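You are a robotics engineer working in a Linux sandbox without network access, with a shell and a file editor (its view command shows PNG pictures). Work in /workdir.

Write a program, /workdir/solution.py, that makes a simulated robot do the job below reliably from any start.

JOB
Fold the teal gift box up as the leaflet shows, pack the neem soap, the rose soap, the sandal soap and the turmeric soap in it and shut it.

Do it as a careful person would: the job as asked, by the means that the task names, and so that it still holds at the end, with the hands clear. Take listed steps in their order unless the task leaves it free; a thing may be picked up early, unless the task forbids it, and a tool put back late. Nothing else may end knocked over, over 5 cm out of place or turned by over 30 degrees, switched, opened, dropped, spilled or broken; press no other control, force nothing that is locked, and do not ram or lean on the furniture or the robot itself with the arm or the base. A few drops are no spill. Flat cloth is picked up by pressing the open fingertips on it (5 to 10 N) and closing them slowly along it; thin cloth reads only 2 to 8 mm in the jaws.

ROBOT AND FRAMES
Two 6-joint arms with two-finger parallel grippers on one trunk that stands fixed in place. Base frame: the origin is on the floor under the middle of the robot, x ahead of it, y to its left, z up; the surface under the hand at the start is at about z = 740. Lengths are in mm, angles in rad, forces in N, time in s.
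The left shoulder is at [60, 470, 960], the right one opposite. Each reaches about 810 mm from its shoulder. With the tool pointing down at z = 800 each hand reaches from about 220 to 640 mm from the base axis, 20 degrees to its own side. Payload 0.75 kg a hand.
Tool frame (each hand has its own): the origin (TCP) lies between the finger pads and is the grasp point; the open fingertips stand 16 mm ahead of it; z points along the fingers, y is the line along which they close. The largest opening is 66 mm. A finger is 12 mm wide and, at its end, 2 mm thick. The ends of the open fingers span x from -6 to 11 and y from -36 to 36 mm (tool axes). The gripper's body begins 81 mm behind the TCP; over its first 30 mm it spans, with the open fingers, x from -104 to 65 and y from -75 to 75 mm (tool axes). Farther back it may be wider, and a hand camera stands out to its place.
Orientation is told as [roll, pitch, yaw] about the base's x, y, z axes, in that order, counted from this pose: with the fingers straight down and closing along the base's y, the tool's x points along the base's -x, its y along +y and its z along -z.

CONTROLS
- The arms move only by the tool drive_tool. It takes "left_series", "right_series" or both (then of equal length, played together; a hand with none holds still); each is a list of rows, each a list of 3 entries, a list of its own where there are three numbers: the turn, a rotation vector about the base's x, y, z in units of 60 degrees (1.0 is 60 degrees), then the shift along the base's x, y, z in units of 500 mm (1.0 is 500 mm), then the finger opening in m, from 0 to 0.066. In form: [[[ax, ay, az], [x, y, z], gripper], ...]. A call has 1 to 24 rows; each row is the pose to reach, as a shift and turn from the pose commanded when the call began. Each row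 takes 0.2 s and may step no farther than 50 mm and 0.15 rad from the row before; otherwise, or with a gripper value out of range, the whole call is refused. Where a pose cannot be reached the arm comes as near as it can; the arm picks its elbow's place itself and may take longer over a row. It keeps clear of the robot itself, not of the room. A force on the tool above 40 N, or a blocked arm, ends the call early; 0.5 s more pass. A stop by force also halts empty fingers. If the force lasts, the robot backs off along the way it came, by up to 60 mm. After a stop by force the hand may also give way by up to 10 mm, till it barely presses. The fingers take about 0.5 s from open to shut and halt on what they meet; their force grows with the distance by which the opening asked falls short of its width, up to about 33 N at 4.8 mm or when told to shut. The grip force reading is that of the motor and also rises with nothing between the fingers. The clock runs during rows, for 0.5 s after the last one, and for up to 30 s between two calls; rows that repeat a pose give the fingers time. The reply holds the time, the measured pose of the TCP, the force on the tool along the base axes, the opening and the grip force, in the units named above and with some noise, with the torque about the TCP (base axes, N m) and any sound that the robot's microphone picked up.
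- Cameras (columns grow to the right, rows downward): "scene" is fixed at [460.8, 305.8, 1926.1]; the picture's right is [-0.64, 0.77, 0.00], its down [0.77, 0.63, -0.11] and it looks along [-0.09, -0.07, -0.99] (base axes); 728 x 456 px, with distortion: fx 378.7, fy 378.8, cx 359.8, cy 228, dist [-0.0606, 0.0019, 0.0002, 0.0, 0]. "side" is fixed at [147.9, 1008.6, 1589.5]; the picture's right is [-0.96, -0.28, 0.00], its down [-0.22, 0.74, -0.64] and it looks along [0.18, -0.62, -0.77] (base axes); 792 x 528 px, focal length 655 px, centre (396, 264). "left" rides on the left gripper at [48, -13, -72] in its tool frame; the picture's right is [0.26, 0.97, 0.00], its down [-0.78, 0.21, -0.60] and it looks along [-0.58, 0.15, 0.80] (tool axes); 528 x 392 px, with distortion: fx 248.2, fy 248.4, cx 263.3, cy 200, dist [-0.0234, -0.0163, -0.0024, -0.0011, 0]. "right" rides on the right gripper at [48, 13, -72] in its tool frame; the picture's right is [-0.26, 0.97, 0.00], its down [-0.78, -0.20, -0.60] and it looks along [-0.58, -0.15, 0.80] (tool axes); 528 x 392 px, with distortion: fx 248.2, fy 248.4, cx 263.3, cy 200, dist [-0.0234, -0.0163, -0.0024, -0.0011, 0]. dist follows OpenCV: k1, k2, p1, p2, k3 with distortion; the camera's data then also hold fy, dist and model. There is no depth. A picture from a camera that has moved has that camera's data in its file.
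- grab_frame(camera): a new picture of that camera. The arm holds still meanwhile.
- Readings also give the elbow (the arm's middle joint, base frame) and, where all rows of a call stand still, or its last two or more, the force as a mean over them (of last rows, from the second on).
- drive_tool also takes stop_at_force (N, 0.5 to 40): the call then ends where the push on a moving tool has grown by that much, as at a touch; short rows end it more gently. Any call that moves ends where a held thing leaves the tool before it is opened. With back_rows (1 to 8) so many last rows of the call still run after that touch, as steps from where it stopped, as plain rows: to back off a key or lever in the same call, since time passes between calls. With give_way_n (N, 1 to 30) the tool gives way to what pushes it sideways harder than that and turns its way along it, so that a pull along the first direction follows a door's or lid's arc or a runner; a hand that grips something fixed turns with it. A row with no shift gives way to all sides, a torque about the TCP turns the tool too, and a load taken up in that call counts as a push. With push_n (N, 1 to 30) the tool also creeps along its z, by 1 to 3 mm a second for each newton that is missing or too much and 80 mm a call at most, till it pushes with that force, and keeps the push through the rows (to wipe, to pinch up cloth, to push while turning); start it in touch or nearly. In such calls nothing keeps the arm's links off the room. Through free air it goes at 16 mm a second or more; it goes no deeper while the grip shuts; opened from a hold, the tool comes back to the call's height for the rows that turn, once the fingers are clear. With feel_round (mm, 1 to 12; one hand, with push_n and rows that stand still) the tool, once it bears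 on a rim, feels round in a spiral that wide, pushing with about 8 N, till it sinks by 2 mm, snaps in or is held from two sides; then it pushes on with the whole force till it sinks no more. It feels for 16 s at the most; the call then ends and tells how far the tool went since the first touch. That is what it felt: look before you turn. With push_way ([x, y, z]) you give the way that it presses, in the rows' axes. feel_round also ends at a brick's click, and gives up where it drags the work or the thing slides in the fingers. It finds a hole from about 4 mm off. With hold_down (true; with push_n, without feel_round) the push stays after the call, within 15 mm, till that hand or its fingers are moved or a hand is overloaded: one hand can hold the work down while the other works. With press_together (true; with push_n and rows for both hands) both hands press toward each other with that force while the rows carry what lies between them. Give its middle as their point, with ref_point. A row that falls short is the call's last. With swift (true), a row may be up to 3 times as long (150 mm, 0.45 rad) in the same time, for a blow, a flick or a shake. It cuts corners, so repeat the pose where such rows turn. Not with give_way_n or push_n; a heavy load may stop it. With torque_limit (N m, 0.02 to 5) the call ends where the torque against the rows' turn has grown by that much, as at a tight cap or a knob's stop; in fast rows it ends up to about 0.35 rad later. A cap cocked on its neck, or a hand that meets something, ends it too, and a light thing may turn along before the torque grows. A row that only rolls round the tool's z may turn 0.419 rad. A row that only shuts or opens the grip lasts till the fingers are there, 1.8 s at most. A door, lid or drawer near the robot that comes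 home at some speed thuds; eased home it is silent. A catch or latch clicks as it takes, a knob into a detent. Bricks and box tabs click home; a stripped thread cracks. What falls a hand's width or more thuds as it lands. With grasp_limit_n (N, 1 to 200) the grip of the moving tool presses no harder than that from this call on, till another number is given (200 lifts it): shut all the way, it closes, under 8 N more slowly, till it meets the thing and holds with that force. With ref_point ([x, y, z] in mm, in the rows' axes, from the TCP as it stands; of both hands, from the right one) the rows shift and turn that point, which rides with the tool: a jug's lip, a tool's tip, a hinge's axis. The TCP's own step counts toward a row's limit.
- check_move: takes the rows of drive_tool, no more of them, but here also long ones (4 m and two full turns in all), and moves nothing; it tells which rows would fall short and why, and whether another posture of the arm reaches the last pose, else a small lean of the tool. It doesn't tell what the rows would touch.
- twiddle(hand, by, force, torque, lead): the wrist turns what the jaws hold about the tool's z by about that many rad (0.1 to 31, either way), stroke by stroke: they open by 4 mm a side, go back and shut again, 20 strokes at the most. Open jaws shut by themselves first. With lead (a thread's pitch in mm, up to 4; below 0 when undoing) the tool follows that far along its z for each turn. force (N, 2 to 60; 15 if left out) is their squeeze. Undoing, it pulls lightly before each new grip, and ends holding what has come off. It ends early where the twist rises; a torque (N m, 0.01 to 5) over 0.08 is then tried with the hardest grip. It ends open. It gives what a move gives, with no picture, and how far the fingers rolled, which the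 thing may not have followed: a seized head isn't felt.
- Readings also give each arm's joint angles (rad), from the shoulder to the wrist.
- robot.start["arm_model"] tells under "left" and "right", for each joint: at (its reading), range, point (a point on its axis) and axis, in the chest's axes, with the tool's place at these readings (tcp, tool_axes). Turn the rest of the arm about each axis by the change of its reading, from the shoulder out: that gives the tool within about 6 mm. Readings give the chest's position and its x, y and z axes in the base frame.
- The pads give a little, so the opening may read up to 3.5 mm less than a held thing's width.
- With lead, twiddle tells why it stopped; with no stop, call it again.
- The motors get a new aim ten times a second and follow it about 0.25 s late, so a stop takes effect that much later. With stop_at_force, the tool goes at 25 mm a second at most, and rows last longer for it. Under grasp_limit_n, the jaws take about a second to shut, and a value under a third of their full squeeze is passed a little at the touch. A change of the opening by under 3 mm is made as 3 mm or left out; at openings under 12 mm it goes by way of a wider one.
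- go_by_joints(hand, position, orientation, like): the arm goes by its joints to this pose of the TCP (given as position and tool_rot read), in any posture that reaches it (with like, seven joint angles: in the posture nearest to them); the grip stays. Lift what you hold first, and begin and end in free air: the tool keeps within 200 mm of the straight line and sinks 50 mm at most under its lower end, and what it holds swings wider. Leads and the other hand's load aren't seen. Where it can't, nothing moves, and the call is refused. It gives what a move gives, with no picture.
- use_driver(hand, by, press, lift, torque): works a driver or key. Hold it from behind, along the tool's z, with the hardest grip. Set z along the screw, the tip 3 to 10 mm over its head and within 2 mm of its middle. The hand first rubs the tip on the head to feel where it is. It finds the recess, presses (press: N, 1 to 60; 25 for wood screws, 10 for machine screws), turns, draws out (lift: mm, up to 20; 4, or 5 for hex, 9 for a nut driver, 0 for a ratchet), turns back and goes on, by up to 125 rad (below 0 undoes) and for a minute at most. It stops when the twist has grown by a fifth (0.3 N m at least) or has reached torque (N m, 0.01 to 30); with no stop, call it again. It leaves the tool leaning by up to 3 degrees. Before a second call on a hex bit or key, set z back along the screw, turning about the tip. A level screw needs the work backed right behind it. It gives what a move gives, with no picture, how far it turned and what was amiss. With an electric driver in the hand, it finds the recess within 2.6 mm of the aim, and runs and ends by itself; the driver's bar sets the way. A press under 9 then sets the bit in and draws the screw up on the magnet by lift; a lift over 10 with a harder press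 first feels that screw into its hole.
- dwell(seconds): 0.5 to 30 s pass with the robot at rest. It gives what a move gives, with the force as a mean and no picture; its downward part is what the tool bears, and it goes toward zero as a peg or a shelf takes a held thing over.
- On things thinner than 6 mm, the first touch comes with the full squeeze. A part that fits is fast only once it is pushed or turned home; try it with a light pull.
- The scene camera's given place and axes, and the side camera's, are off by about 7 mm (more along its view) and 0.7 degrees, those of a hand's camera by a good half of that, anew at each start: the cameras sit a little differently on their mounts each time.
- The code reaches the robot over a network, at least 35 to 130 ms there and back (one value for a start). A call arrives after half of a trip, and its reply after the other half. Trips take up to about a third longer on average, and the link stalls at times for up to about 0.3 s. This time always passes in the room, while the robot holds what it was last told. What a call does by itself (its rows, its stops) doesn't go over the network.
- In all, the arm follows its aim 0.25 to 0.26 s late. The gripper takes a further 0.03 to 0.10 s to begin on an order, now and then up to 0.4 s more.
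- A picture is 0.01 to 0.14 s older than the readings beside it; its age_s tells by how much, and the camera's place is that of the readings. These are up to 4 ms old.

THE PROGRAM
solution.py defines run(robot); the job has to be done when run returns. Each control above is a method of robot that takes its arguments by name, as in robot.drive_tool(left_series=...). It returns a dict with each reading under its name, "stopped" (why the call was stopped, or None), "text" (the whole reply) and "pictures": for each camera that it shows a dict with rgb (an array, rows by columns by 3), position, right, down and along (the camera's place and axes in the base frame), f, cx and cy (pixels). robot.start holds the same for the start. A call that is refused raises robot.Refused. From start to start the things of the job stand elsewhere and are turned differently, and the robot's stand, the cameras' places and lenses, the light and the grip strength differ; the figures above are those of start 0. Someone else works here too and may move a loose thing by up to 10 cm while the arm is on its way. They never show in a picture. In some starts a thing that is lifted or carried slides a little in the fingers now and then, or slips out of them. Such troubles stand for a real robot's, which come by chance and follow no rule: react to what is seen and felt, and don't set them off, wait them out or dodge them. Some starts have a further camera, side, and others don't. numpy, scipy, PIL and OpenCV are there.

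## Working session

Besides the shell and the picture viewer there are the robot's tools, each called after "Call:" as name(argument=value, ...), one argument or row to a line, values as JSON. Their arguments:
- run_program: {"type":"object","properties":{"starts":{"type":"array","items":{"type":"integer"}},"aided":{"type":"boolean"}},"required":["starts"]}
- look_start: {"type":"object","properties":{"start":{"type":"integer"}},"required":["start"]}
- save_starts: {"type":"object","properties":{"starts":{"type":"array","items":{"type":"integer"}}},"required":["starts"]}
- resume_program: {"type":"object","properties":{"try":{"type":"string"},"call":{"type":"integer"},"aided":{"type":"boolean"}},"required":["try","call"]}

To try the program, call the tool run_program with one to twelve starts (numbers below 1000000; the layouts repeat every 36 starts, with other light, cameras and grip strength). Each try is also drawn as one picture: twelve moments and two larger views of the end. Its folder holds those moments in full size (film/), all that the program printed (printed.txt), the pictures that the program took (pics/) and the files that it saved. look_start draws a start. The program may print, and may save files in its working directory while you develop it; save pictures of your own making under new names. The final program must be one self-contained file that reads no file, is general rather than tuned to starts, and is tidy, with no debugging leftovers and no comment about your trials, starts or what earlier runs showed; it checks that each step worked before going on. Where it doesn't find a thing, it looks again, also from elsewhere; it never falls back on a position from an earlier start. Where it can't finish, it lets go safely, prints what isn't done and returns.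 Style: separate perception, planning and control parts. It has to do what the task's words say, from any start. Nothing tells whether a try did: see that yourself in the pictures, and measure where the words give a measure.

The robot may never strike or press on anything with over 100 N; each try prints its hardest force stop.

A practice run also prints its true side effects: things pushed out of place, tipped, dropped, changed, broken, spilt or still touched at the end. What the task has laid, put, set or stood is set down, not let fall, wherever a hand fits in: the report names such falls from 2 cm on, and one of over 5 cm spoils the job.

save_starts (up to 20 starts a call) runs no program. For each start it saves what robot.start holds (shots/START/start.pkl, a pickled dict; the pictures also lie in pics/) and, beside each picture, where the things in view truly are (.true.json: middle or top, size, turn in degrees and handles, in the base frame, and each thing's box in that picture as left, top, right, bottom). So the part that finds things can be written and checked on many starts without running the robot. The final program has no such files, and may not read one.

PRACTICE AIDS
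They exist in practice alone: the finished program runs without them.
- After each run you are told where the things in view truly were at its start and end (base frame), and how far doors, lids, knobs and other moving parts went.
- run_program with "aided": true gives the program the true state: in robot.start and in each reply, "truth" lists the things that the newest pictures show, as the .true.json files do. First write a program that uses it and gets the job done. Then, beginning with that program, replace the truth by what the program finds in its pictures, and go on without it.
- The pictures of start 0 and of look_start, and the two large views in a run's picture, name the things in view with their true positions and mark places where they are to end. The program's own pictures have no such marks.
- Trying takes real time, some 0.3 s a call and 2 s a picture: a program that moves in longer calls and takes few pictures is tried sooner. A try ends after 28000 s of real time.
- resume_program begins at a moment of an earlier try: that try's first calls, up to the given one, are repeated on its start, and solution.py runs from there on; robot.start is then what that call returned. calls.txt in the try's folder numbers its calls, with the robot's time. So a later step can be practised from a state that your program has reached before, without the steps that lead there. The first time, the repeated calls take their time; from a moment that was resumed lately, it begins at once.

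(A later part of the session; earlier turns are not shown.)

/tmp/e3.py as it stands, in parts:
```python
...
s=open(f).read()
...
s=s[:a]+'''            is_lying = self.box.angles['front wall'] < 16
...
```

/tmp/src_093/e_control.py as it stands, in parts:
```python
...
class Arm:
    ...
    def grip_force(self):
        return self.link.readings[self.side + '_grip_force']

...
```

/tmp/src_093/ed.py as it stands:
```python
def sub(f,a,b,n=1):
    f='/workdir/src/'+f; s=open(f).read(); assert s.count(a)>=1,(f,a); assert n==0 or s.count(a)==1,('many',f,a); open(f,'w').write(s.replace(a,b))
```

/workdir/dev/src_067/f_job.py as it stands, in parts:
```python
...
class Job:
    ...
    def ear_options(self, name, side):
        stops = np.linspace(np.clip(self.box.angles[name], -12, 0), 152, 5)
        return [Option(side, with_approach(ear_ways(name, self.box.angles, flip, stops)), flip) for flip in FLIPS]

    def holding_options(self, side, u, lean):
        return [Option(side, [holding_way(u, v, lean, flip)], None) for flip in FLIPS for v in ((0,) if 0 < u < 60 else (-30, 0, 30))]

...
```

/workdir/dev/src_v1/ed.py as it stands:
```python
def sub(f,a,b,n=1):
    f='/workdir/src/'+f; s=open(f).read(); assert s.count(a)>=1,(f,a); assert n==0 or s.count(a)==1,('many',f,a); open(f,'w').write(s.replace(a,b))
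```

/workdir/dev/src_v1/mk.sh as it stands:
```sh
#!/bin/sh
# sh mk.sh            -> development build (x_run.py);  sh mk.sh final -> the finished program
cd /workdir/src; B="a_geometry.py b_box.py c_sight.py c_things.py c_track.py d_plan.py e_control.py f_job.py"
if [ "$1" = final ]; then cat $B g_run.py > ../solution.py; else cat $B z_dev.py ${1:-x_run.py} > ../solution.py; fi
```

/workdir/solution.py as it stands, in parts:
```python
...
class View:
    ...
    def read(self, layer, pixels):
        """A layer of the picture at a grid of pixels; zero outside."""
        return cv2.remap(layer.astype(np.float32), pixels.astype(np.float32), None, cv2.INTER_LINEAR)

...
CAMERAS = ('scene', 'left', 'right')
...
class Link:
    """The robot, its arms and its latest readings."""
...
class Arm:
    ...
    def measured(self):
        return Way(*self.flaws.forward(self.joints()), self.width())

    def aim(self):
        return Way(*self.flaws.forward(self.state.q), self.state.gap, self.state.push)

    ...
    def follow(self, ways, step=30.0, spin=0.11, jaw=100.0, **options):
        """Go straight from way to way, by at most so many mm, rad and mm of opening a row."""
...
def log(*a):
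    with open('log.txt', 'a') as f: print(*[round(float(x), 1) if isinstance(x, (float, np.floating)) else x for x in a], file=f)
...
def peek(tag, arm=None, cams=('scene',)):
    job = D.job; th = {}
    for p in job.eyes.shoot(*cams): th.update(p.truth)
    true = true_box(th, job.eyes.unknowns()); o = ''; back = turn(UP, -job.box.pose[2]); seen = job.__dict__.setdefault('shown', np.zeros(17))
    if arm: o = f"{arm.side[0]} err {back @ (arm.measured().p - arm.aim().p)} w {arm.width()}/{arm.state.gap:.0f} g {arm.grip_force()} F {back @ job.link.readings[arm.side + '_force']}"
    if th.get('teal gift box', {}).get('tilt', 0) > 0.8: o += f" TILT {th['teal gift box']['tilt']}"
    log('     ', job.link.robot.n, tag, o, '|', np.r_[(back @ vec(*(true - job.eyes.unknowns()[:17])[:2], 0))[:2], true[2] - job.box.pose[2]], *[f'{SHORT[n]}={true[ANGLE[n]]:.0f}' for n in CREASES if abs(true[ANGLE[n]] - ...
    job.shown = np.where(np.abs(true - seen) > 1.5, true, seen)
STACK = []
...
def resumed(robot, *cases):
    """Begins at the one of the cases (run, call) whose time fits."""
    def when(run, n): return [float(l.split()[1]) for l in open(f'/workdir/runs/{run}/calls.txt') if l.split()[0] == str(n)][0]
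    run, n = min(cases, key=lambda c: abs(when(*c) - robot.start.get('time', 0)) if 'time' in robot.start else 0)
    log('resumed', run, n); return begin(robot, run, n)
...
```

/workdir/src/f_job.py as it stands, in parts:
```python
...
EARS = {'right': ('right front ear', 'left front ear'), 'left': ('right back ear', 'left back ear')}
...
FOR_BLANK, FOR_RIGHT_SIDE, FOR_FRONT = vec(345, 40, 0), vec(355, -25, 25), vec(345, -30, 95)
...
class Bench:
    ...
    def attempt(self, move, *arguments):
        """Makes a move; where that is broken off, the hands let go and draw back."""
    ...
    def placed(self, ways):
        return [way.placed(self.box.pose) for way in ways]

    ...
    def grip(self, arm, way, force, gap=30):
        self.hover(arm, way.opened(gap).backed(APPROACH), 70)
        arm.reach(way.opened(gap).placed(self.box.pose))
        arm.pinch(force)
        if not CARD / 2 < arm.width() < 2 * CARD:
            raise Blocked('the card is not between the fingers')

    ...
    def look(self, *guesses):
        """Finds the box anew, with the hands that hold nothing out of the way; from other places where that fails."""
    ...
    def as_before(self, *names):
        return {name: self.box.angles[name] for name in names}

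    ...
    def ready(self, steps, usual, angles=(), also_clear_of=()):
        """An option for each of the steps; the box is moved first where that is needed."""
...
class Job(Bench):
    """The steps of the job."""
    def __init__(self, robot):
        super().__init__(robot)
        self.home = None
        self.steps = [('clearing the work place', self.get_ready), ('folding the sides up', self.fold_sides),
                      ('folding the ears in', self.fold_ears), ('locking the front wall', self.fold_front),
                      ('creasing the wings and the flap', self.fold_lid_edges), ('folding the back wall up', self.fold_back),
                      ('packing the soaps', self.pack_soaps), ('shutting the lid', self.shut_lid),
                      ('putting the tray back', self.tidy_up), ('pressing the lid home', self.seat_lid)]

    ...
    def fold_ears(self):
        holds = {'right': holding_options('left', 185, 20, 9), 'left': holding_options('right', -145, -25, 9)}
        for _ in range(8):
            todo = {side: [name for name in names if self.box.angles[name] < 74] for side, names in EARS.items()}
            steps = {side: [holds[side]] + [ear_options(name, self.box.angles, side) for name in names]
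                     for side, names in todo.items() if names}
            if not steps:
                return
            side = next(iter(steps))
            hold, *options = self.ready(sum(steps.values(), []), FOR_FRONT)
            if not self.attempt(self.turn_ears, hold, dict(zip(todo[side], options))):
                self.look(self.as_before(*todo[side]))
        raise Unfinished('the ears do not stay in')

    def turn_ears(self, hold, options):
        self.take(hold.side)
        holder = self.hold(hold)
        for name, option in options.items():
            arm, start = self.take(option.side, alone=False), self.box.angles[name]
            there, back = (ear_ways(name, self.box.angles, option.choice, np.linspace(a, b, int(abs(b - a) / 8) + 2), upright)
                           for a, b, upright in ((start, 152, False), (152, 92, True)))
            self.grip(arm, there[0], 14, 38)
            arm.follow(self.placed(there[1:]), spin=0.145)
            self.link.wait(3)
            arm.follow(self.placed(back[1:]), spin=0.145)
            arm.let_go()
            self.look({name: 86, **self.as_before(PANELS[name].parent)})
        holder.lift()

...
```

```bash
cd /workdir/src && cat > /tmp/e1.py <<'EOF'
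from ed import sub
f='f_job.py'
sub(f,"""        self.home = None
        self.steps""","""        self.home, self.turned_ears = None, set()
        self.steps""")
sub(f,"""        holds = {'right': holding_options('left', 185, 20, 9), 'left': holding_options('right', -145, -25, 9)}
        for _ in range(8):
            todo = {side: [name for name in names if self.box.angles[name] < 74] for side, names in EARS.items()}
""","""        \"\"\"An ear whose turn was broken off is turned anew: it springs back too far, and would jam the wall beside it.\"\"\"
        holds = {'right': holding_options('left', 185, 20, 9), 'left': holding_options('right', -145, -25, 9)}
        for tries in range(9):
            todo = {side: [name for name in names if self.box.angles[name] < 74 or (name not in self.turned_ears and tries < 6)]
                    for side, names in EARS.items()}
""")
sub(f,"""            self.grip(arm, there[0], 14, 38)
            arm.follow(self.placed(there[1:]), spin=0.145)
            self.link.wait(3)
""","""            self.grip(arm, there[0], 14, 38)
            arm.follow(self.placed(there[1:]), spin=0.145)
            self.link.wait(3)
            self.turned_ears.add(name)
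""")
EOF
PYTHONPATH=. python3 /tmp/e1.py && cat > x_ear.py <<'EOF'
def run(robot):
    job = resumed(robot, ('106_start134', 265)); job.turned_ears |= set(EARS['right']); name = 'right back ear'
    plain, wait = Job.grip, Link.wait
    def waiting(s, t):
        if STACK[-1:] == ['turn_ears']:
            a = s.arms['left']; log('   at the end: F', s.readings['left_force'], 'err', a.measured().p - a.aim().p, 'g', a.grip_force()); wait(s, t); peek('held', a, CAMERAS)
        else: wait(s, t)
    Link.wait = waiting
    for force in (14, 7, 14, 7, 14, 7):
        Job.grip = lambda s, arm, way, f, gap=30: plain(s, arm, way, force if gap == 38 else f, gap)
        log('== force', force)
        hold, option = job.ready([holding_options('right', -145, -25, 9), ear_options(name, job.box.angles, 'left')], FOR_FRONT)
        if not job.attempt(job.turn_ears, hold, {name: option}): job.look(job.as_before(name))
EOF
sh mk.sh x_ear.py && cd .. && python3 -c "exec(open('solution.py').read())"
```

```text
(no output)
```

Call:
resume_program(
  try="106_start134",
  call=265,
  aided=true,
)

```text
start 134: the program ran to its end; ended at 789 s after 139 calls; force stops 1, the hardest at 40 N; side effects: soap dish was pushed out of place; picture: runs/107_start134/film.png
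truly, at the start (base frame, mm): teal gift box middle [366.0, 149.0, 741.0], turned -97.0 degrees; neem soap middle [426.0, -270.0, 754.0], turned -176.0 degrees; teal gift box inside top [368.0, 149.0, 743.0], turned -97.0 degrees; rose soap middle [424.0, -186.0, 754.0], turned 179.0 degrees; sandal soap middle [322.0, -273.0, 754.0], turned 177.0 degrees; turmeric soap middle [320.0, -189.0, 754.0], turned -177.0 degrees; teal gift box right side middle [350.0, 25.0, 741.0], turned to 0.0 degrees (shut 90.0, open 0.0); teal gift box right back ear middle [440.0, 14.0, 741.0], turned to 0.0 degrees (shut 90.0, open 0.0); teal gift box right front ear middle [259.0, 36.0, 741.0], turned to -0.0 degrees (shut 90.0, open 0.0); teal gift box front wall middle [276.0, 161.0, 741.0], turned to -0.0 degrees (shut 90.0, open 0.0); teal gift box back wall middle [456.0, 138.0, 741.0], turned to -0.0 degrees (shut 90.0, open 0.0); teal gift box wall top middle [249.0, 164.0, 741.0], turned to -0.0 degrees (shut 90.0, open 0.0); teal gift box inner wall middle [222.0, 168.0, 741.0], turned to -0.0 degrees (shut 90.0, open 0.0); teal gift box right lid wing middle [529.0, 13.0, 741.0], turned to 0.0 degrees (shut 90.0, open 0.0); teal gift box lid middle [541.0, 127.0, 741.0], turned to -0.0 degrees (shut 90.0, open 0.0); guest soap tray middle [373.0, -230.0, 747.0], turned 91.0 degrees
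truly, at the end (base frame, mm): teal gift box middle [334.0, -24.0, 742.0], turned 5.0 degrees; neem soap middle [425.0, -387.0, 754.0], turned -176.0 degrees; teal gift box inside top [334.0, -23.0, 743.0], turned 5.0 degrees; rose soap middle [423.0, -303.0, 754.0], turned 179.0 degrees; sandal soap middle [321.0, -390.0, 754.0], turned 177.0 degrees; turmeric soap middle [320.0, -306.0, 754.0], turned -177.0 degrees; teal gift box inner wall middle [347.0, -169.0, 741.0], turned to 0.2 degrees (shut 90.0, open 0.0); teal gift box wall top middle [344.0, -142.0, 742.0], turned to 0.2 degrees (shut 90.0, open 0.0); teal gift box front wall middle [342.0, -115.0, 742.0], turned to -0.5 degrees (shut 90.0, open 0.0); teal gift box right front ear middle [414.0, -84.0, 768.0], turned to 84.5 degrees (shut 90.0, open 0.0); teal gift box left front ear middle [265.0, -96.0, 769.0], turned to 85.7 degrees (shut 90.0, open 0.0); teal gift box right side middle [437.0, -15.0, 766.0], turned to 86.0 degrees (shut 90.0, open 0.0); guest soap tray middle [372.0, -346.0, 747.0], turned 91.0 degrees; teal gift box left side middle [231.0, -33.0, 766.0], turned to 84.6 degrees (shut 90.0, open 0.0); teal gift box right back ear middle [404.0, 46.0, 767.0], turned to 89.4 degrees (shut 90.0, open 0.0); teal gift box back wall middle [326.0, 66.0, 742.0], turned to 0.1 degrees (shut 90.0, open 0.0)
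truly, parts that move: teal gift box right side turns from 90 (shut) to 0 (open) degrees: 0 at the start, 0 to 144 on the way, 86 at the end; teal gift box right back ear turns from 90 (shut) to 0 (open) degrees: 0 at the start, -18 to 150.4 on the way, 89.4 at the end; teal gift box right front ear turns from 90 (shut) to 0 (open) degrees: -0 at the start, -17.7 to 147.8 on the way, 84.5 at the end; teal gift box front wall turns from 90 (shut) to 0 (open) degrees: -0 at the start, -2.6 to 0.5 on the way, -0.5 at the end; teal gift box back wall turns from 90 (shut) to 0 (open) degrees: -0 at the start, -2.7 to 0.5 on the way, 0.1 at the end; teal gift box wall top turns from 90 (shut) to 0 (open) degrees: -0 at the start, -0.1 to 0.7 on the way, 0.2 at the end; teal gift box inner wall turns from 90 (shut) to 0 (open) degrees: -0 at the start, -0 to 1.5 on the way, 0.2 at the end; teal gift box right lid wing turns from 90 (shut) to 0 (open) degrees: 0 at the start, 0 to 0.6 on the way, 0.6 at the end
```

```bash
cd /workdir; grep -vE 'touch|turn_ears$' runs/107_start134/log.txt | cut -c1-190
```

```text
resumed 106_start134 265
== force 14
   pinch 2.2 13.6
   stop 277 stopped in row 20 (left hand): the force on the tool passed  holder F [-6 -3 14] -> [0 0 3]
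  !! 277 ['l'] stopped in row 20 (left hand): the force on the tool passed its limit  [] [ 21 -23   3]
   again 278 ['r2'] [-7 -4 16]
   blocked in turn_ears stopped in row 20 (left hand): the force on the to
  free_hands
286 t596 look [350 -16  88] e [-1.3  2.4 -0.2] 353/2  rs=72(72) rbe=76 1.0s
== force 7
  carry [330. -20.  95.]
   pinch 1.9 26.0
299 t624 look [333 -21  94] e [-0.9  2.  -0.1] 344/2  rs=84(84) 0.8s
   pinch 2.4 14.3
   at the end: F [-20.5, 23.7, 1.3] err [ 0. -2. -0.] g 8.9
      314 held l err [-2. -0. -0.] w 2.7/0 g 8.3 F [18. 14.  1.] | [-2. -1.  0.] fw=-2 lfe=86 rs=85 rfe=84 rbe=150
319 t660 look [332 -22  94] e [-1.4  1.2 -0.1] 263/1  rs=86(86) rbe=83(88) 0.4s
== force 14
   pinch 2.4 13.5
   at the end: F [-22.1, 26.0, 1.9] err [ 1. -0. -2.] g 13.1
      335 held l err [-0. -1. -2.] w 2.4/0 g 13.8 F [20. 14.  2.] | [-0. -2.  0.]
340 t692 look [333 -20  94] e [-1.4  1.9  0. ] 278/1  rs=86(86) rbe=85(89) 0.5s
== force 7
   pinch 2.4 7.7
   at the end: F [-21.1, 22.0, 0.2] err [-0. -1. -1.] g 8.2
      356 held l err [-1. -0. -1.] w 2.7/0 g 7.7 F [20. 15.  2.] | [-2. -1. -0.]
361 t723 look [334 -20  95] e [-1.1  1.9  0.1] 289/1  rs=86(86) rbe=85(89) 0.7s
== force 14
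   pinch 2.4 13.9
   at the end: F [-19.2, 23.6, 1.2] err [-0. -1. -1.] g 14.2
      377 held l err [-1.  0. -1.] w 2.4/0 g 13.9 F [20. 14.  0.] | [-1. -1. -0.]
382 t755 look [334 -20  94] e [-1.  1.  0.] 282/1  rs=86(86) rbe=85(89) 0.7s
== force 7
   pinch 2.4 13.7
   at the end: F [-22.9, 22.3, 0.9] err [-2. -1. -1.] g 13.4
      398 held l err [-1.  1. -1.] w 2.4/0 g 13.2 F [19. 16.  2.] | [-2.  0.  1.]
403 t787 look [332 -20  95] e [-1.2  1.2 -0.3] 269/1  rs=86(86) rbe=84(89) 0.5s
```

```bash
cd /workdir; ls; ls src dev; wc -l src/*.py solution.py; cat src/mk.sh; cat src/x_run.py
```

```text
camlib.py
dev
mont.py
pics
runs
shots
solution.py
src
start0
dev:
brief.py
cal.pkl
cal3.pkl
calfit.py
calfit2.py
calfit3.py
carve.py
colours.py
design.py
e10.py
e11.py
e12.py
e13.py
e14.py
e15.py
e16.py
e17.py
e18.py
e19.py
e2.py
e20.py
e21.py
e22.py
e23.py
e24.py
e3.py
e4.py
e5.py
e6.py
e7.py
e8.py
e9.py
ears.py
final_v1.py
fitk.py
fitk2.py
fitk3.py
fitplay.py
flatfit.py
flex.py
hues.py
hull.npy
kin.py
lay.py
meas.py
mock.py
mosaic.npy
p0.py
p1.py
p10.py
p11.py
p12.py
p13.py
p14.py
p2.py
p3.py
p4.py
p5.py
p6.py
p7.py
p8.py
p9.py
pic.py
pl.py
q1.py
recs.py
rehover.py
relook.py
shade_stats.py
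show_look.py
soapeval.py
src_067
src_v1
tops.py
x0.py
x1.py
y0.py
y1.py
y2.py
y3.py
y4.py

src:
a_geometry.py
b_box.py
c_sight.py
c_things.py
c_track.py
d_plan.py
e_control.py
ed.py
f_job.py
g_run.py
mk.sh
mock.py
x_ear.py
x_lid.py
x_prise.py
x_roll.py
x_run.py
x_stop.py
z_dev.py
   211 src/a_geometry.py
    72 src/b_box.py
   273 src/c_sight.py
   109 src/c_things.py
   110 src/c_track.py
   474 src/d_plan.py
   220 src/e_control.py
     2 src/ed.py
   607 src/f_job.py
    15 src/g_run.py
    77 src/mock.py
    13 src/x_ear.py
    20 src/x_lid.py
    31 src/x_prise.py
     4 src/x_roll.py
     2 src/x_run.py
    27 src/x_stop.py
   145 src/z_dev.py
  2234 solution.py
  4646 total
#!/bin/sh
# sh mk.sh            -> development build (x_run.py);  sh mk.sh final -> the finished program
cd /workdir/src; B="a_geometry.py b_box.py c_sight.py c_things.py c_track.py d_plan.py e_control.py f_job.py"
if [ "$1" = final ]; then cat $B g_run.py > ../solution.py; else cat $B z_dev.py ${1:-x_run.py} > ../solution.py; fi
def run(robot):
    steps(begin(robot), 0, 99)
```

```bash
cd /workdir; sed -n 1,420p src/f_job.py
```

```text
# ======================================================================================
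# The job
# ======================================================================================

EARS = {'right': ('right front ear', 'left front ear'), 'left': ('right back ear', 'left back ear')}
# Poses of the box that suit the stages of the work.
FOR_BLANK, FOR_RIGHT_SIDE, FOR_FRONT = vec(345, 40, 0), vec(355, -25, 25), vec(345, -30, 95)
FOR_RIGHT_WING, FOR_LEFT_WING, FOR_PACKING = vec(340, -10, 112), vec(345, -5, 72), vec(360, -35, 95)
ROLLED = {'front wall': 86, 'wall top': 72, 'inner wall': 105}
LOCKED = {'front wall': 90, 'wall top': 90, 'inner wall': 89}
SPRUNG = [{'front wall': 46, 'wall top': 60, 'inner wall': angle} for angle in (5, 25, 45)]
SHUT = {'back wall': 88, 'lid': 92, 'flap': 90, 'left wing': 90, 'right wing': 90}
RAISED = [{'back wall': 28, 'lid': 2, 'flap': 48}, {'back wall': 14, 'lid': 20, 'flap': 48}]
OPEN = {'back wall': 46, 'lid': 5, 'flap': 48}
HALF_DOWN = {**SHUT, 'back wall': 90, 'lid': 61, 'flap': 50}
AJAR = [{**SHUT, 'lid': 69, 'flap': 58}, {'back wall': 50, 'lid': 50, 'flap': 58, 'left wing': 55}]


class Bench:
    """What all steps of the job share: looking, keeping the arms out of each other's way, and moving things about."""

    def __init__(self, robot):
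        self.link, self.eyes = Link(robot), Eyes(robot)
        self.arms, self.box = self.link.arms, self.eyes.box
        self.watching = {}   # the arms that are out of the way, and the point that each one looks at
        self.pictures = self.planner = self.tray = None

    # ---- The arms

    def take(self, side, alone=True):
        """The arm for a move; the other one gets out of its way."""
        if alone and OTHER[side] not in self.watching:
            self.park(OTHER[side])
        self.watching.pop(side, None)
        return self.arms[side]

    def park(self, *sides):
        target = self.box.middle()
        for side in sides:
            if side not in self.watching or np.linalg.norm(self.watching[side] - target) > 70:
                self.arms[side].get_to(watching_way(*PARKING[side], target), max(170, self.box.height() + 20))
                self.watching[side] = target

    def attempt(self, move, *arguments):
        """Makes a move; where that is broken off, the hands let go and draw back."""
        try:
            move(*arguments)
            return True
        except Blocked:
            self.free_hands()
            return False

    def free_hands(self):
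        """The hands let go; one that holds the box down stays till the other is out of the way."""
        for side in sorted(self.arms.keys() - self.watching.keys(), key=lambda side: self.arms[side].state.push.any()):
            arm = self.arms[side]
            if arm.state.push.any():
                with suppress(Blocked):
                    self.park(OTHER[side])
                with suppress(Blocked):
                    arm.rock_off()
            arm.draw_back(min(WIDEST, arm.width() + 14), 60)

    def placed(self, ways):
        return [way.placed(self.box.pose) for way in ways]

    def hover(self, arm, way, height):
        """Brings a hand over a way, and sees that the box is still where it was."""
        arm.travel(way.placed(self.box.pose), max(height, self.box.height() + 15))
        if not self.eyes.box_is_in_place(self.eyes.shoot('scene')):
            raise Blocked('the box has been moved')

    def grip(self, arm, way, force, gap=30):
        self.hover(arm, way.opened(gap).backed(APPROACH), 70)
        arm.reach(way.opened(gap).placed(self.box.pose))
        arm.pinch(force)
        if not CARD / 2 < arm.width() < 2 * CARD:
            raise Blocked('the card is not between the fingers')

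    def hold(self, option):
        arm = self.take(option.side, alone=False)
        self.hover(arm, option.ways[0], 80)
        arm.press_flat(option.ways[0].placed(self.box.pose))
        return arm

    # ---- Looking

    def look(self, *guesses):
        """Finds the box anew, with the hands that hold nothing out of the way; from other places where that fails."""
        free = [side for side, arm in self.arms.items() if not arm.state.push.any()]
        self.park(*free)
        self.pictures = self.eyes.shoot('scene', *free)
        for pictures in self.looks(self.arms, [self.box.middle()]):
            if self.eyes.locate(pictures, guesses or [{}]):
                return
            self.free_hands()
        raise Unfinished('the box is not to be seen')

    def looks(self, sides, targets):
        """The pictures at hand; then new ones, with these hands looking at the targets from one lookout after another."""
        yield self.pictures
        for x, y, height in LOOKOUTS:
            self.pictures = self.pictures_from({side: [watching_way(x, sign(side) * y, height, target) for target in targets]
                                                for side in sides})
            yield self.pictures

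    def as_before(self, *names):
        return {name: self.box.angles[name] for name in names}

    def pictures_from(self, views):
        """Pictures of each hand from its ways, and then of all cameras with the arms out of the way."""
        pictures = []
        for side, ways in views.items():
            for way in ways:
                self.take(side).get_to(way, way.p[2] - TABLE - TIP[2])
                self.link.wait(0.5)
                pictures += self.eyes.shoot(side)
        self.park(*self.arms)
        self.link.wait(0.5)
        return pictures + self.eyes.shoot(*CAMERAS)

    def calibrate(self, views):
        for attempt in range(3):
            self.pictures = self.pictures_from(views)
            if self.eyes.calibrate(self.pictures[-len(CAMERAS):], search=attempt or not views) and self.eyes.calibrate(self.pictures):
                for side, arm in self.arms.items():
                    arm.flaws = self.eyes.flaws(side)
                return
        raise Unfinished('the flat blank is not to be seen')

    def look_for_tray(self):
        for pictures in self.looks(['right'], [vec(500, -300)]):
            self.tray, clearness = find_tray(self.eyes.views(pictures))
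            if clearness > 0.2:
                return
        raise Unfinished('the tray is not to be seen')

    # ---- Moving the box and the tray

    def ready(self, steps, usual, angles=(), also_clear_of=()):
        """An option for each of the steps; the box is moved first where that is needed."""
        trays = [self.tray, *also_clear_of]
        for ease, room in ((0.09, 4), (0.06, 0), (0.04, 0), (0.04, 0), (0.02, -5)):
            shape = {**self.box.angles, **dict(angles)}
            chosen = [self.planner.choose(options, self.box.pose, ease) for options in steps]
            if None not in chosen and self.planner.clearance(self.box.pose, shape, trays)[0] > room:
                return chosen
            by_side = max(self.box.angles['left side'], self.box.angles['right side']) > 55
            goal = self.planner.box_place(steps, shape, trays, usual if by_side else self.box.pose, turnable=by_side)
            if np.linalg.norm((goal - self.box.pose) * (1, 1, 3)) > 7:
                self.attempt(self.carry if by_side else self.slide, goal)
                self.look()
        raise Unfinished('the box cannot be brought within reach')

    def slide(self, goal):
        """Drags the flat blank under a pressing finger."""
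        options = [Option(side, [holding_way(u, v, 0, flip, 7)], None)
                   for side in SHOULDER for flip in FLIPS for u, v in ((40, 0), (40, 50), (40, -50))]
        option = max(options, key=lambda option: min(0.15, self.planner.comfort(option, [self.box.pose, goal]).min()))
        self.take(option.side)
        arm = self.hold(option)
        arm.follow([option.ways[0].placed(goal)], step=12)
        self.box.pose = goal
        arm.lift()

    def carry(self, goal):
        """Moves the box over the table by one of its sides."""
        option, path = self.planner.carrying(self.box, goal, [self.tray])
        arm = self.take(option.side)
        self.grip(arm, option.ways[0], 25)
        arm.follow([option.ways[0].placed(pose) for pose in path], step=15, spin=0.07)
        self.box.pose = path[-1]
        arm.let_go()

    def move_tray(self, goal, sideways_first=False):
        for _ in range(4):
            if np.linalg.norm((goal - self.tray)[:2]) < 18:
                return
            self.attempt(self.slide_tray, [vec(self.tray[0], *goal[1:])] * sideways_first + [goal])
            self.look()
            self.look_for_tray()
        raise Unfinished('the tray cannot be moved')

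    def slide_tray(self, stops):
        """Drags the tray under a finger that presses on its floor, between the soaps."""
        soaps = [find_soap(self.eyes.views(self.pictures), name, TRAY_FLOOR) for name in SOAP_HUES]
        offset = free_spot(self.tray, [pose for pose, clearness in soaps if clearness.max() > SOAP_SEEN])
        yaw = np.degrees(np.arctan2(*(self.tray[:2] - SHOULDER['right'][:2])[::-1]))
        ways = [tray_way(pose + offset, yaw) for a, b in zip([self.tray, *stops], stops) for pose in np.linspace(a, b, 6)]
        arm = self.take('right')
        arm.travel(ways[0], 70)
        arm.press_flat(ways[0])
        arm.follow(ways[1:], step=12)
        arm.lift()


class Job(Bench):
    """The steps of the job."""

    def __init__(self, robot):
        super().__init__(robot)
        self.home, self.turned_ears = None, set()
        self.steps = [('clearing the work place', self.get_ready), ('folding the sides up', self.fold_sides),
                      ('folding the ears in', self.fold_ears), ('locking the front wall', self.fold_front),
                      ('creasing the wings and the flap', self.fold_lid_edges), ('folding the back wall up', self.fold_back),
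                      ('packing the soaps', self.pack_soaps), ('shutting the lid', self.shut_lid),
                      ('putting the tray back', self.tidy_up), ('pressing the lid home', self.seat_lid)]

    def do(self, step):
        """Does a step, and takes it up again where an arm is held up between its moves."""
        for again in range(3):
            if again and self.planner:
                self.attempt(self.look, self.as_before(*self.eyes.worked))
            if self.attempt(step):
                return
        raise Unfinished('an arm is blocked')

    # ---- Getting ready

    def get_ready(self):
        self.calibrate({})
        self.calibrate({'right': [watching_way(x, y, height, self.box.middle())
                                  for x, y, height in ((400, -220, 200), (480, -110, 150), (290, -60, 150))]})
        self.planner = Planner(Room(self.eyes.views(self.pictures)[-len(CAMERAS)]))
        self.look_for_tray()
        self.home = self.tray.copy() if self.home is None else self.home
        flat, usual = self.box.angles, vec(*FOR_BLANK[:2], self.box.pose[2])
        sides_up = {**flat, 'left side': 90, 'right side': 90}
        boxes = [(usual, flat), (FOR_RIGHT_SIDE, flat)] + [(pose, sides_up) for pose in np.linspace(FOR_RIGHT_SIDE, FOR_FRONT, 6)]
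        self.move_tray(self.planner.tray_place(self.tray, boxes, 35, 690), sideways_first=True)
        goal = self.planner.box_place([lever_options('left side', 'left')], flat, [self.tray], usual, turnable=False)
        for _ in range(3):
            if np.linalg.norm((goal - self.box.pose)[:2]) > 30:
                self.attempt(self.slide, vec(*goal[:2], self.box.pose[2]))
                self.look()
        self.calibrate({side: calibrating_ways(side) for side in self.arms})

    # ---- Panels that lie flat

    def angle(self, name):
        return self.box.angles[name] + (self.box.angles['wall top'] if name == 'inner wall' else 0)

    def fold(self, name, side, usual, least, beyond):
        """Creases a panel beyond upright, till it stands at the least angle by itself."""
        crease = 'wall top' if name == 'inner wall' else name
        for stroke in range(14):
            if self.angle(name) >= least:
                return
            lever = self.ready([lever_options(name, side)], usual, {name: 90})[0].choice
            arm, angle = self.take(side), self.angle(name)
            if angle < (18, 11)[stroke % 2]:   # where the edge is barely off the table, both strokes get their turn
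                self.attempt(self.prise, arm, lever, angle, (-2.4, -2.9, -2.0)[stroke % 3], lever.pull + stroke // 2 % 4)
            else:
                least -= 4 * (angle > 0.85 * least)   # a further stroke would gain little
                self.attempt(self.bend, arm, lever, angle, beyond)
            ears = [ear for ear in CREASES if PANELS[ear].parent == name]
            self.look(self.as_before(crease, *ears))
        raise Unfinished(f'the {name} does not stay up')

    def land(self, arm, way):
        self.hover(arm, way, 65)
        arm.press_flat(way.placed(self.box.pose))

    def leave(self, arm, lever, behind, tilt):
        """Frees the panel while the heel still holds the card; rocks the heel off it, for it may have dug in; and rises."""
        arm.state = arm.state._replace(gap=arm.width())
        arm.follow(self.placed([lever.way(behind, tilt, WIDEST, press=9)]), jaw=8)
        arm.follow(self.placed([lever.way(behind, share * tilt, WIDEST, height)
                                for share, height in ((1, 0), (0.75, 0), (0.5, 0), (0.5, 3), (0.5, 25), (0.3, 60))]), step=20)

    def prise(self, arm, lever, angle, tilt, pull):
        """Pinches a flat panel lightly between heel and edge, the toe on the table, and tips it up."""
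        behind, tilt = lever.close, tilt * (angle < 4)
        span = lever.depth + behind
        self.land(arm, lever.way(behind, 0, span + 4))
        arm.follow(self.placed([lever.way(behind, tilt, span + 4)] * 2 + [lever.way(behind, tilt, span).opened(span - 10)] * 4),
                   grasp_limit_n=lever.squeeze)
        if arm.width() < span - 8.5:   # the toe has slipped over the edge
            return self.leave(arm, lever, behind, 0)
        arm.follow(self.placed(lever.prising(behind, tilt, arm.width(), pull)))
        self.link.wait(4)
        self.leave(arm, lever, behind, 47)

    def bend(self, arm, lever, angle, goal):
        behind = min(0.78 * lever.depth, WIDEST - 5 - lever.depth * cos(angle))
        self.land(arm, lever.way(behind, 0, WIDEST - 1))
        for ways, force in zip(lever.bending(behind, angle, goal), (7, 12, 16)):
            arm.follow(self.placed(ways), jaw=4, grasp_limit_n=force)
            if arm.width() > arm.state.gap + 4:   # the panel's edge has jammed on the toe
                break
        self.link.wait(9 if goal > 120 else 6)   # card takes its set slowly
        self.leave(arm, lever, behind, lever.TILT)

    def fold_sides(self):
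        self.fold('left side', 'left', self.box.pose, 85, 153)
        self.fold('right side', 'right', FOR_RIGHT_SIDE, 85, 153)

    def fold_lid_edges(self):
        self.fold('right wing', 'left', FOR_RIGHT_WING, 90, 160)
        self.fold('left wing', 'left', FOR_LEFT_WING, 40, 88)
        self.fold('flap', 'left', FOR_LEFT_WING, 40, 88)

    # ---- The ears

    def fold_ears(self):
        """An ear whose turn was broken off is turned anew: it springs back too far, and would jam the wall beside it."""
        holds = {'right': holding_options('left', 185, 20, 9), 'left': holding_options('right', -145, -25, 9)}
        for tries in range(9):
            todo = {side: [name for name in names if self.box.angles[name] < 74 or (name not in self.turned_ears and tries < 6)]
                    for side, names in EARS.items()}
            steps = {side: [holds[side]] + [ear_options(name, self.box.angles, side) for name in names]
                     for side, names in todo.items() if names}
            if not steps:
                return
            side = next(iter(steps))
            hold, *options = self.ready(sum(steps.values(), []), FOR_FRONT)
            if not self.attempt(self.turn_ears, hold, dict(zip(todo[side], options))):
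                self.look(self.as_before(*todo[side]))
        raise Unfinished('the ears do not stay in')

    def turn_ears(self, hold, options):
        self.take(hold.side)
        holder = self.hold(hold)
        for name, option in options.items():
            arm, start = self.take(option.side, alone=False), self.box.angles[name]
            there, back = (ear_ways(name, self.box.angles, option.choice, np.linspace(a, b, int(abs(b - a) / 8) + 2), upright)
                           for a, b, upright in ((start, 152, False), (152, 92, True)))
            self.grip(arm, there[0], 14, 38)
            arm.follow(self.placed(there[1:]), spin=0.145)
            self.link.wait(3)
            self.turned_ears.add(name)
            arm.follow(self.placed(back[1:]), spin=0.145)
            arm.let_go()
            self.look({name: 86, **self.as_before(PANELS[name].parent)})
        holder.lift()

    # ---- The front wall

    def front_is_locked(self):
        return self.box.angles['front wall'] > 77 and self.angle('inner wall') > 145

    def fold_front(self):
        self.fold('inner wall', 'right', FOR_FRONT, 52, 115)
        for again in range(6):
            is_lying = self.box.angles['front wall'] < 16
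            hold, rolling, seating, *raising = self.ready(front_steps(self.box.angles)[:3 + is_lying], FOR_FRONT)
            if again or self.box.angles['front wall'] < 72:
                self.attempt(self.roll_front, hold, rolling.choice, raising)
                self.look(ROLLED, *SPRUNG, self.as_before(*LOCKED))
            for tries in range(3):
                if self.box.angles['front wall'] < 72:
                    break
                is_home = self.attempt(self.lock_front, rolling.choice, seating.ways[0]) or tries == 2
                self.look(LOCKED, *SPRUNG)
                if is_home and self.front_is_locked() and self.link.clicks >= (1 if again else 2):
                    return
        raise Unfinished('the inner wall does not lock')

    def roll_front(self, hold, roller, raising):
        """Stands the front wall up and rolls the inner wall over it, till its tabs stand on the base."""
        self.take(hold.side)
        holder = self.hold(hold)
        for option in raising * 3:
            if self.box.angles['front wall'] < 16:
                self.raise_wall(self.take('right', alone=False), option.choice)
        arm, wall = self.take('right', alone=False), self.box.angles['front wall']
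        self.hover(arm, roller.behind_wall(wall), 100)
        arm.reach(roller.behind_wall(wall).placed(self.box.pose))
        arm.follow(self.placed(roller.standing(wall)), step=10)
        arm.follow(self.placed(roller.tucking()), jaw=3, step=4, spin=0.06, grasp_limit_n=200)
        arm.follow(self.placed([roller.astride(24, 3, -10)._replace(push=-6 * UP)]), step=3)
        arm.relax()
        for pull in (4, 14):   # where the tabs scrape hard on the base, the arm helps the inner finger
            if arm.width() > 15:
                arm.follow([arm.aim().shifted(turn(UP, self.box.pose[2]) @ X * -pull).opened(0)] * 3)
        arm.follow([arm.measured().opened(0)])
        arm.slide_down(10)
        arm.let_go(max(30, arm.width() + 14), 80)
        self.park('right')
        holder.rock_off()
        holder.lift()

    def raise_wall(self, arm, flip):
        up, back = wall_raising_ways(self.box.angles, flip)
        self.grip(arm, up[0], 20)
        arm.follow(self.placed(up[1:]))
        self.link.wait(2)
        arm.follow(self.placed(back))
        arm.let_go(32)
        self.look({'front wall': 21}, {'front wall': 10})

    def lock_front(self, roller, seating):
        """Squeezes both walls together, slides the fingers down them till the tabs click in, and presses them home."""
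        arm, astride = self.take('right'), roller.way(-10, 12, 0, 26)
        self.hover(arm, astride, 75)
        arm.reach(astride.placed(self.box.pose))
        arm.pinch(200)
        arm.slide_down(15)
        arm.let_go(26, 70)
        arm.travel(seating.placed(self.box.pose), 70)
        arm.press(seating.placed(self.box.pose))
        arm.lift(40)

    # ---- The back wall

    def lid_angle(self):
        """The lid's angle to the table: 180 when it is shut."""
        return self.box.angles['back wall'] + self.box.angles['lid']

    def fold_back(self):
        for _ in range(6):
            is_lying = self.box.angles['back wall'] < 17
            chosen = self.ready(back_steps(self.box.angles)[:2 + is_lying] + soap_steps() + lid_steps(), FOR_PACKING)
            if is_lying:
                self.attempt(self.raise_lid, chosen[0], chosen[2].choice)
                self.look(*RAISED, self.as_before(*OPEN))
            else:
                was_upright = self.attempt(self.stand_lid_up, chosen[0])
```

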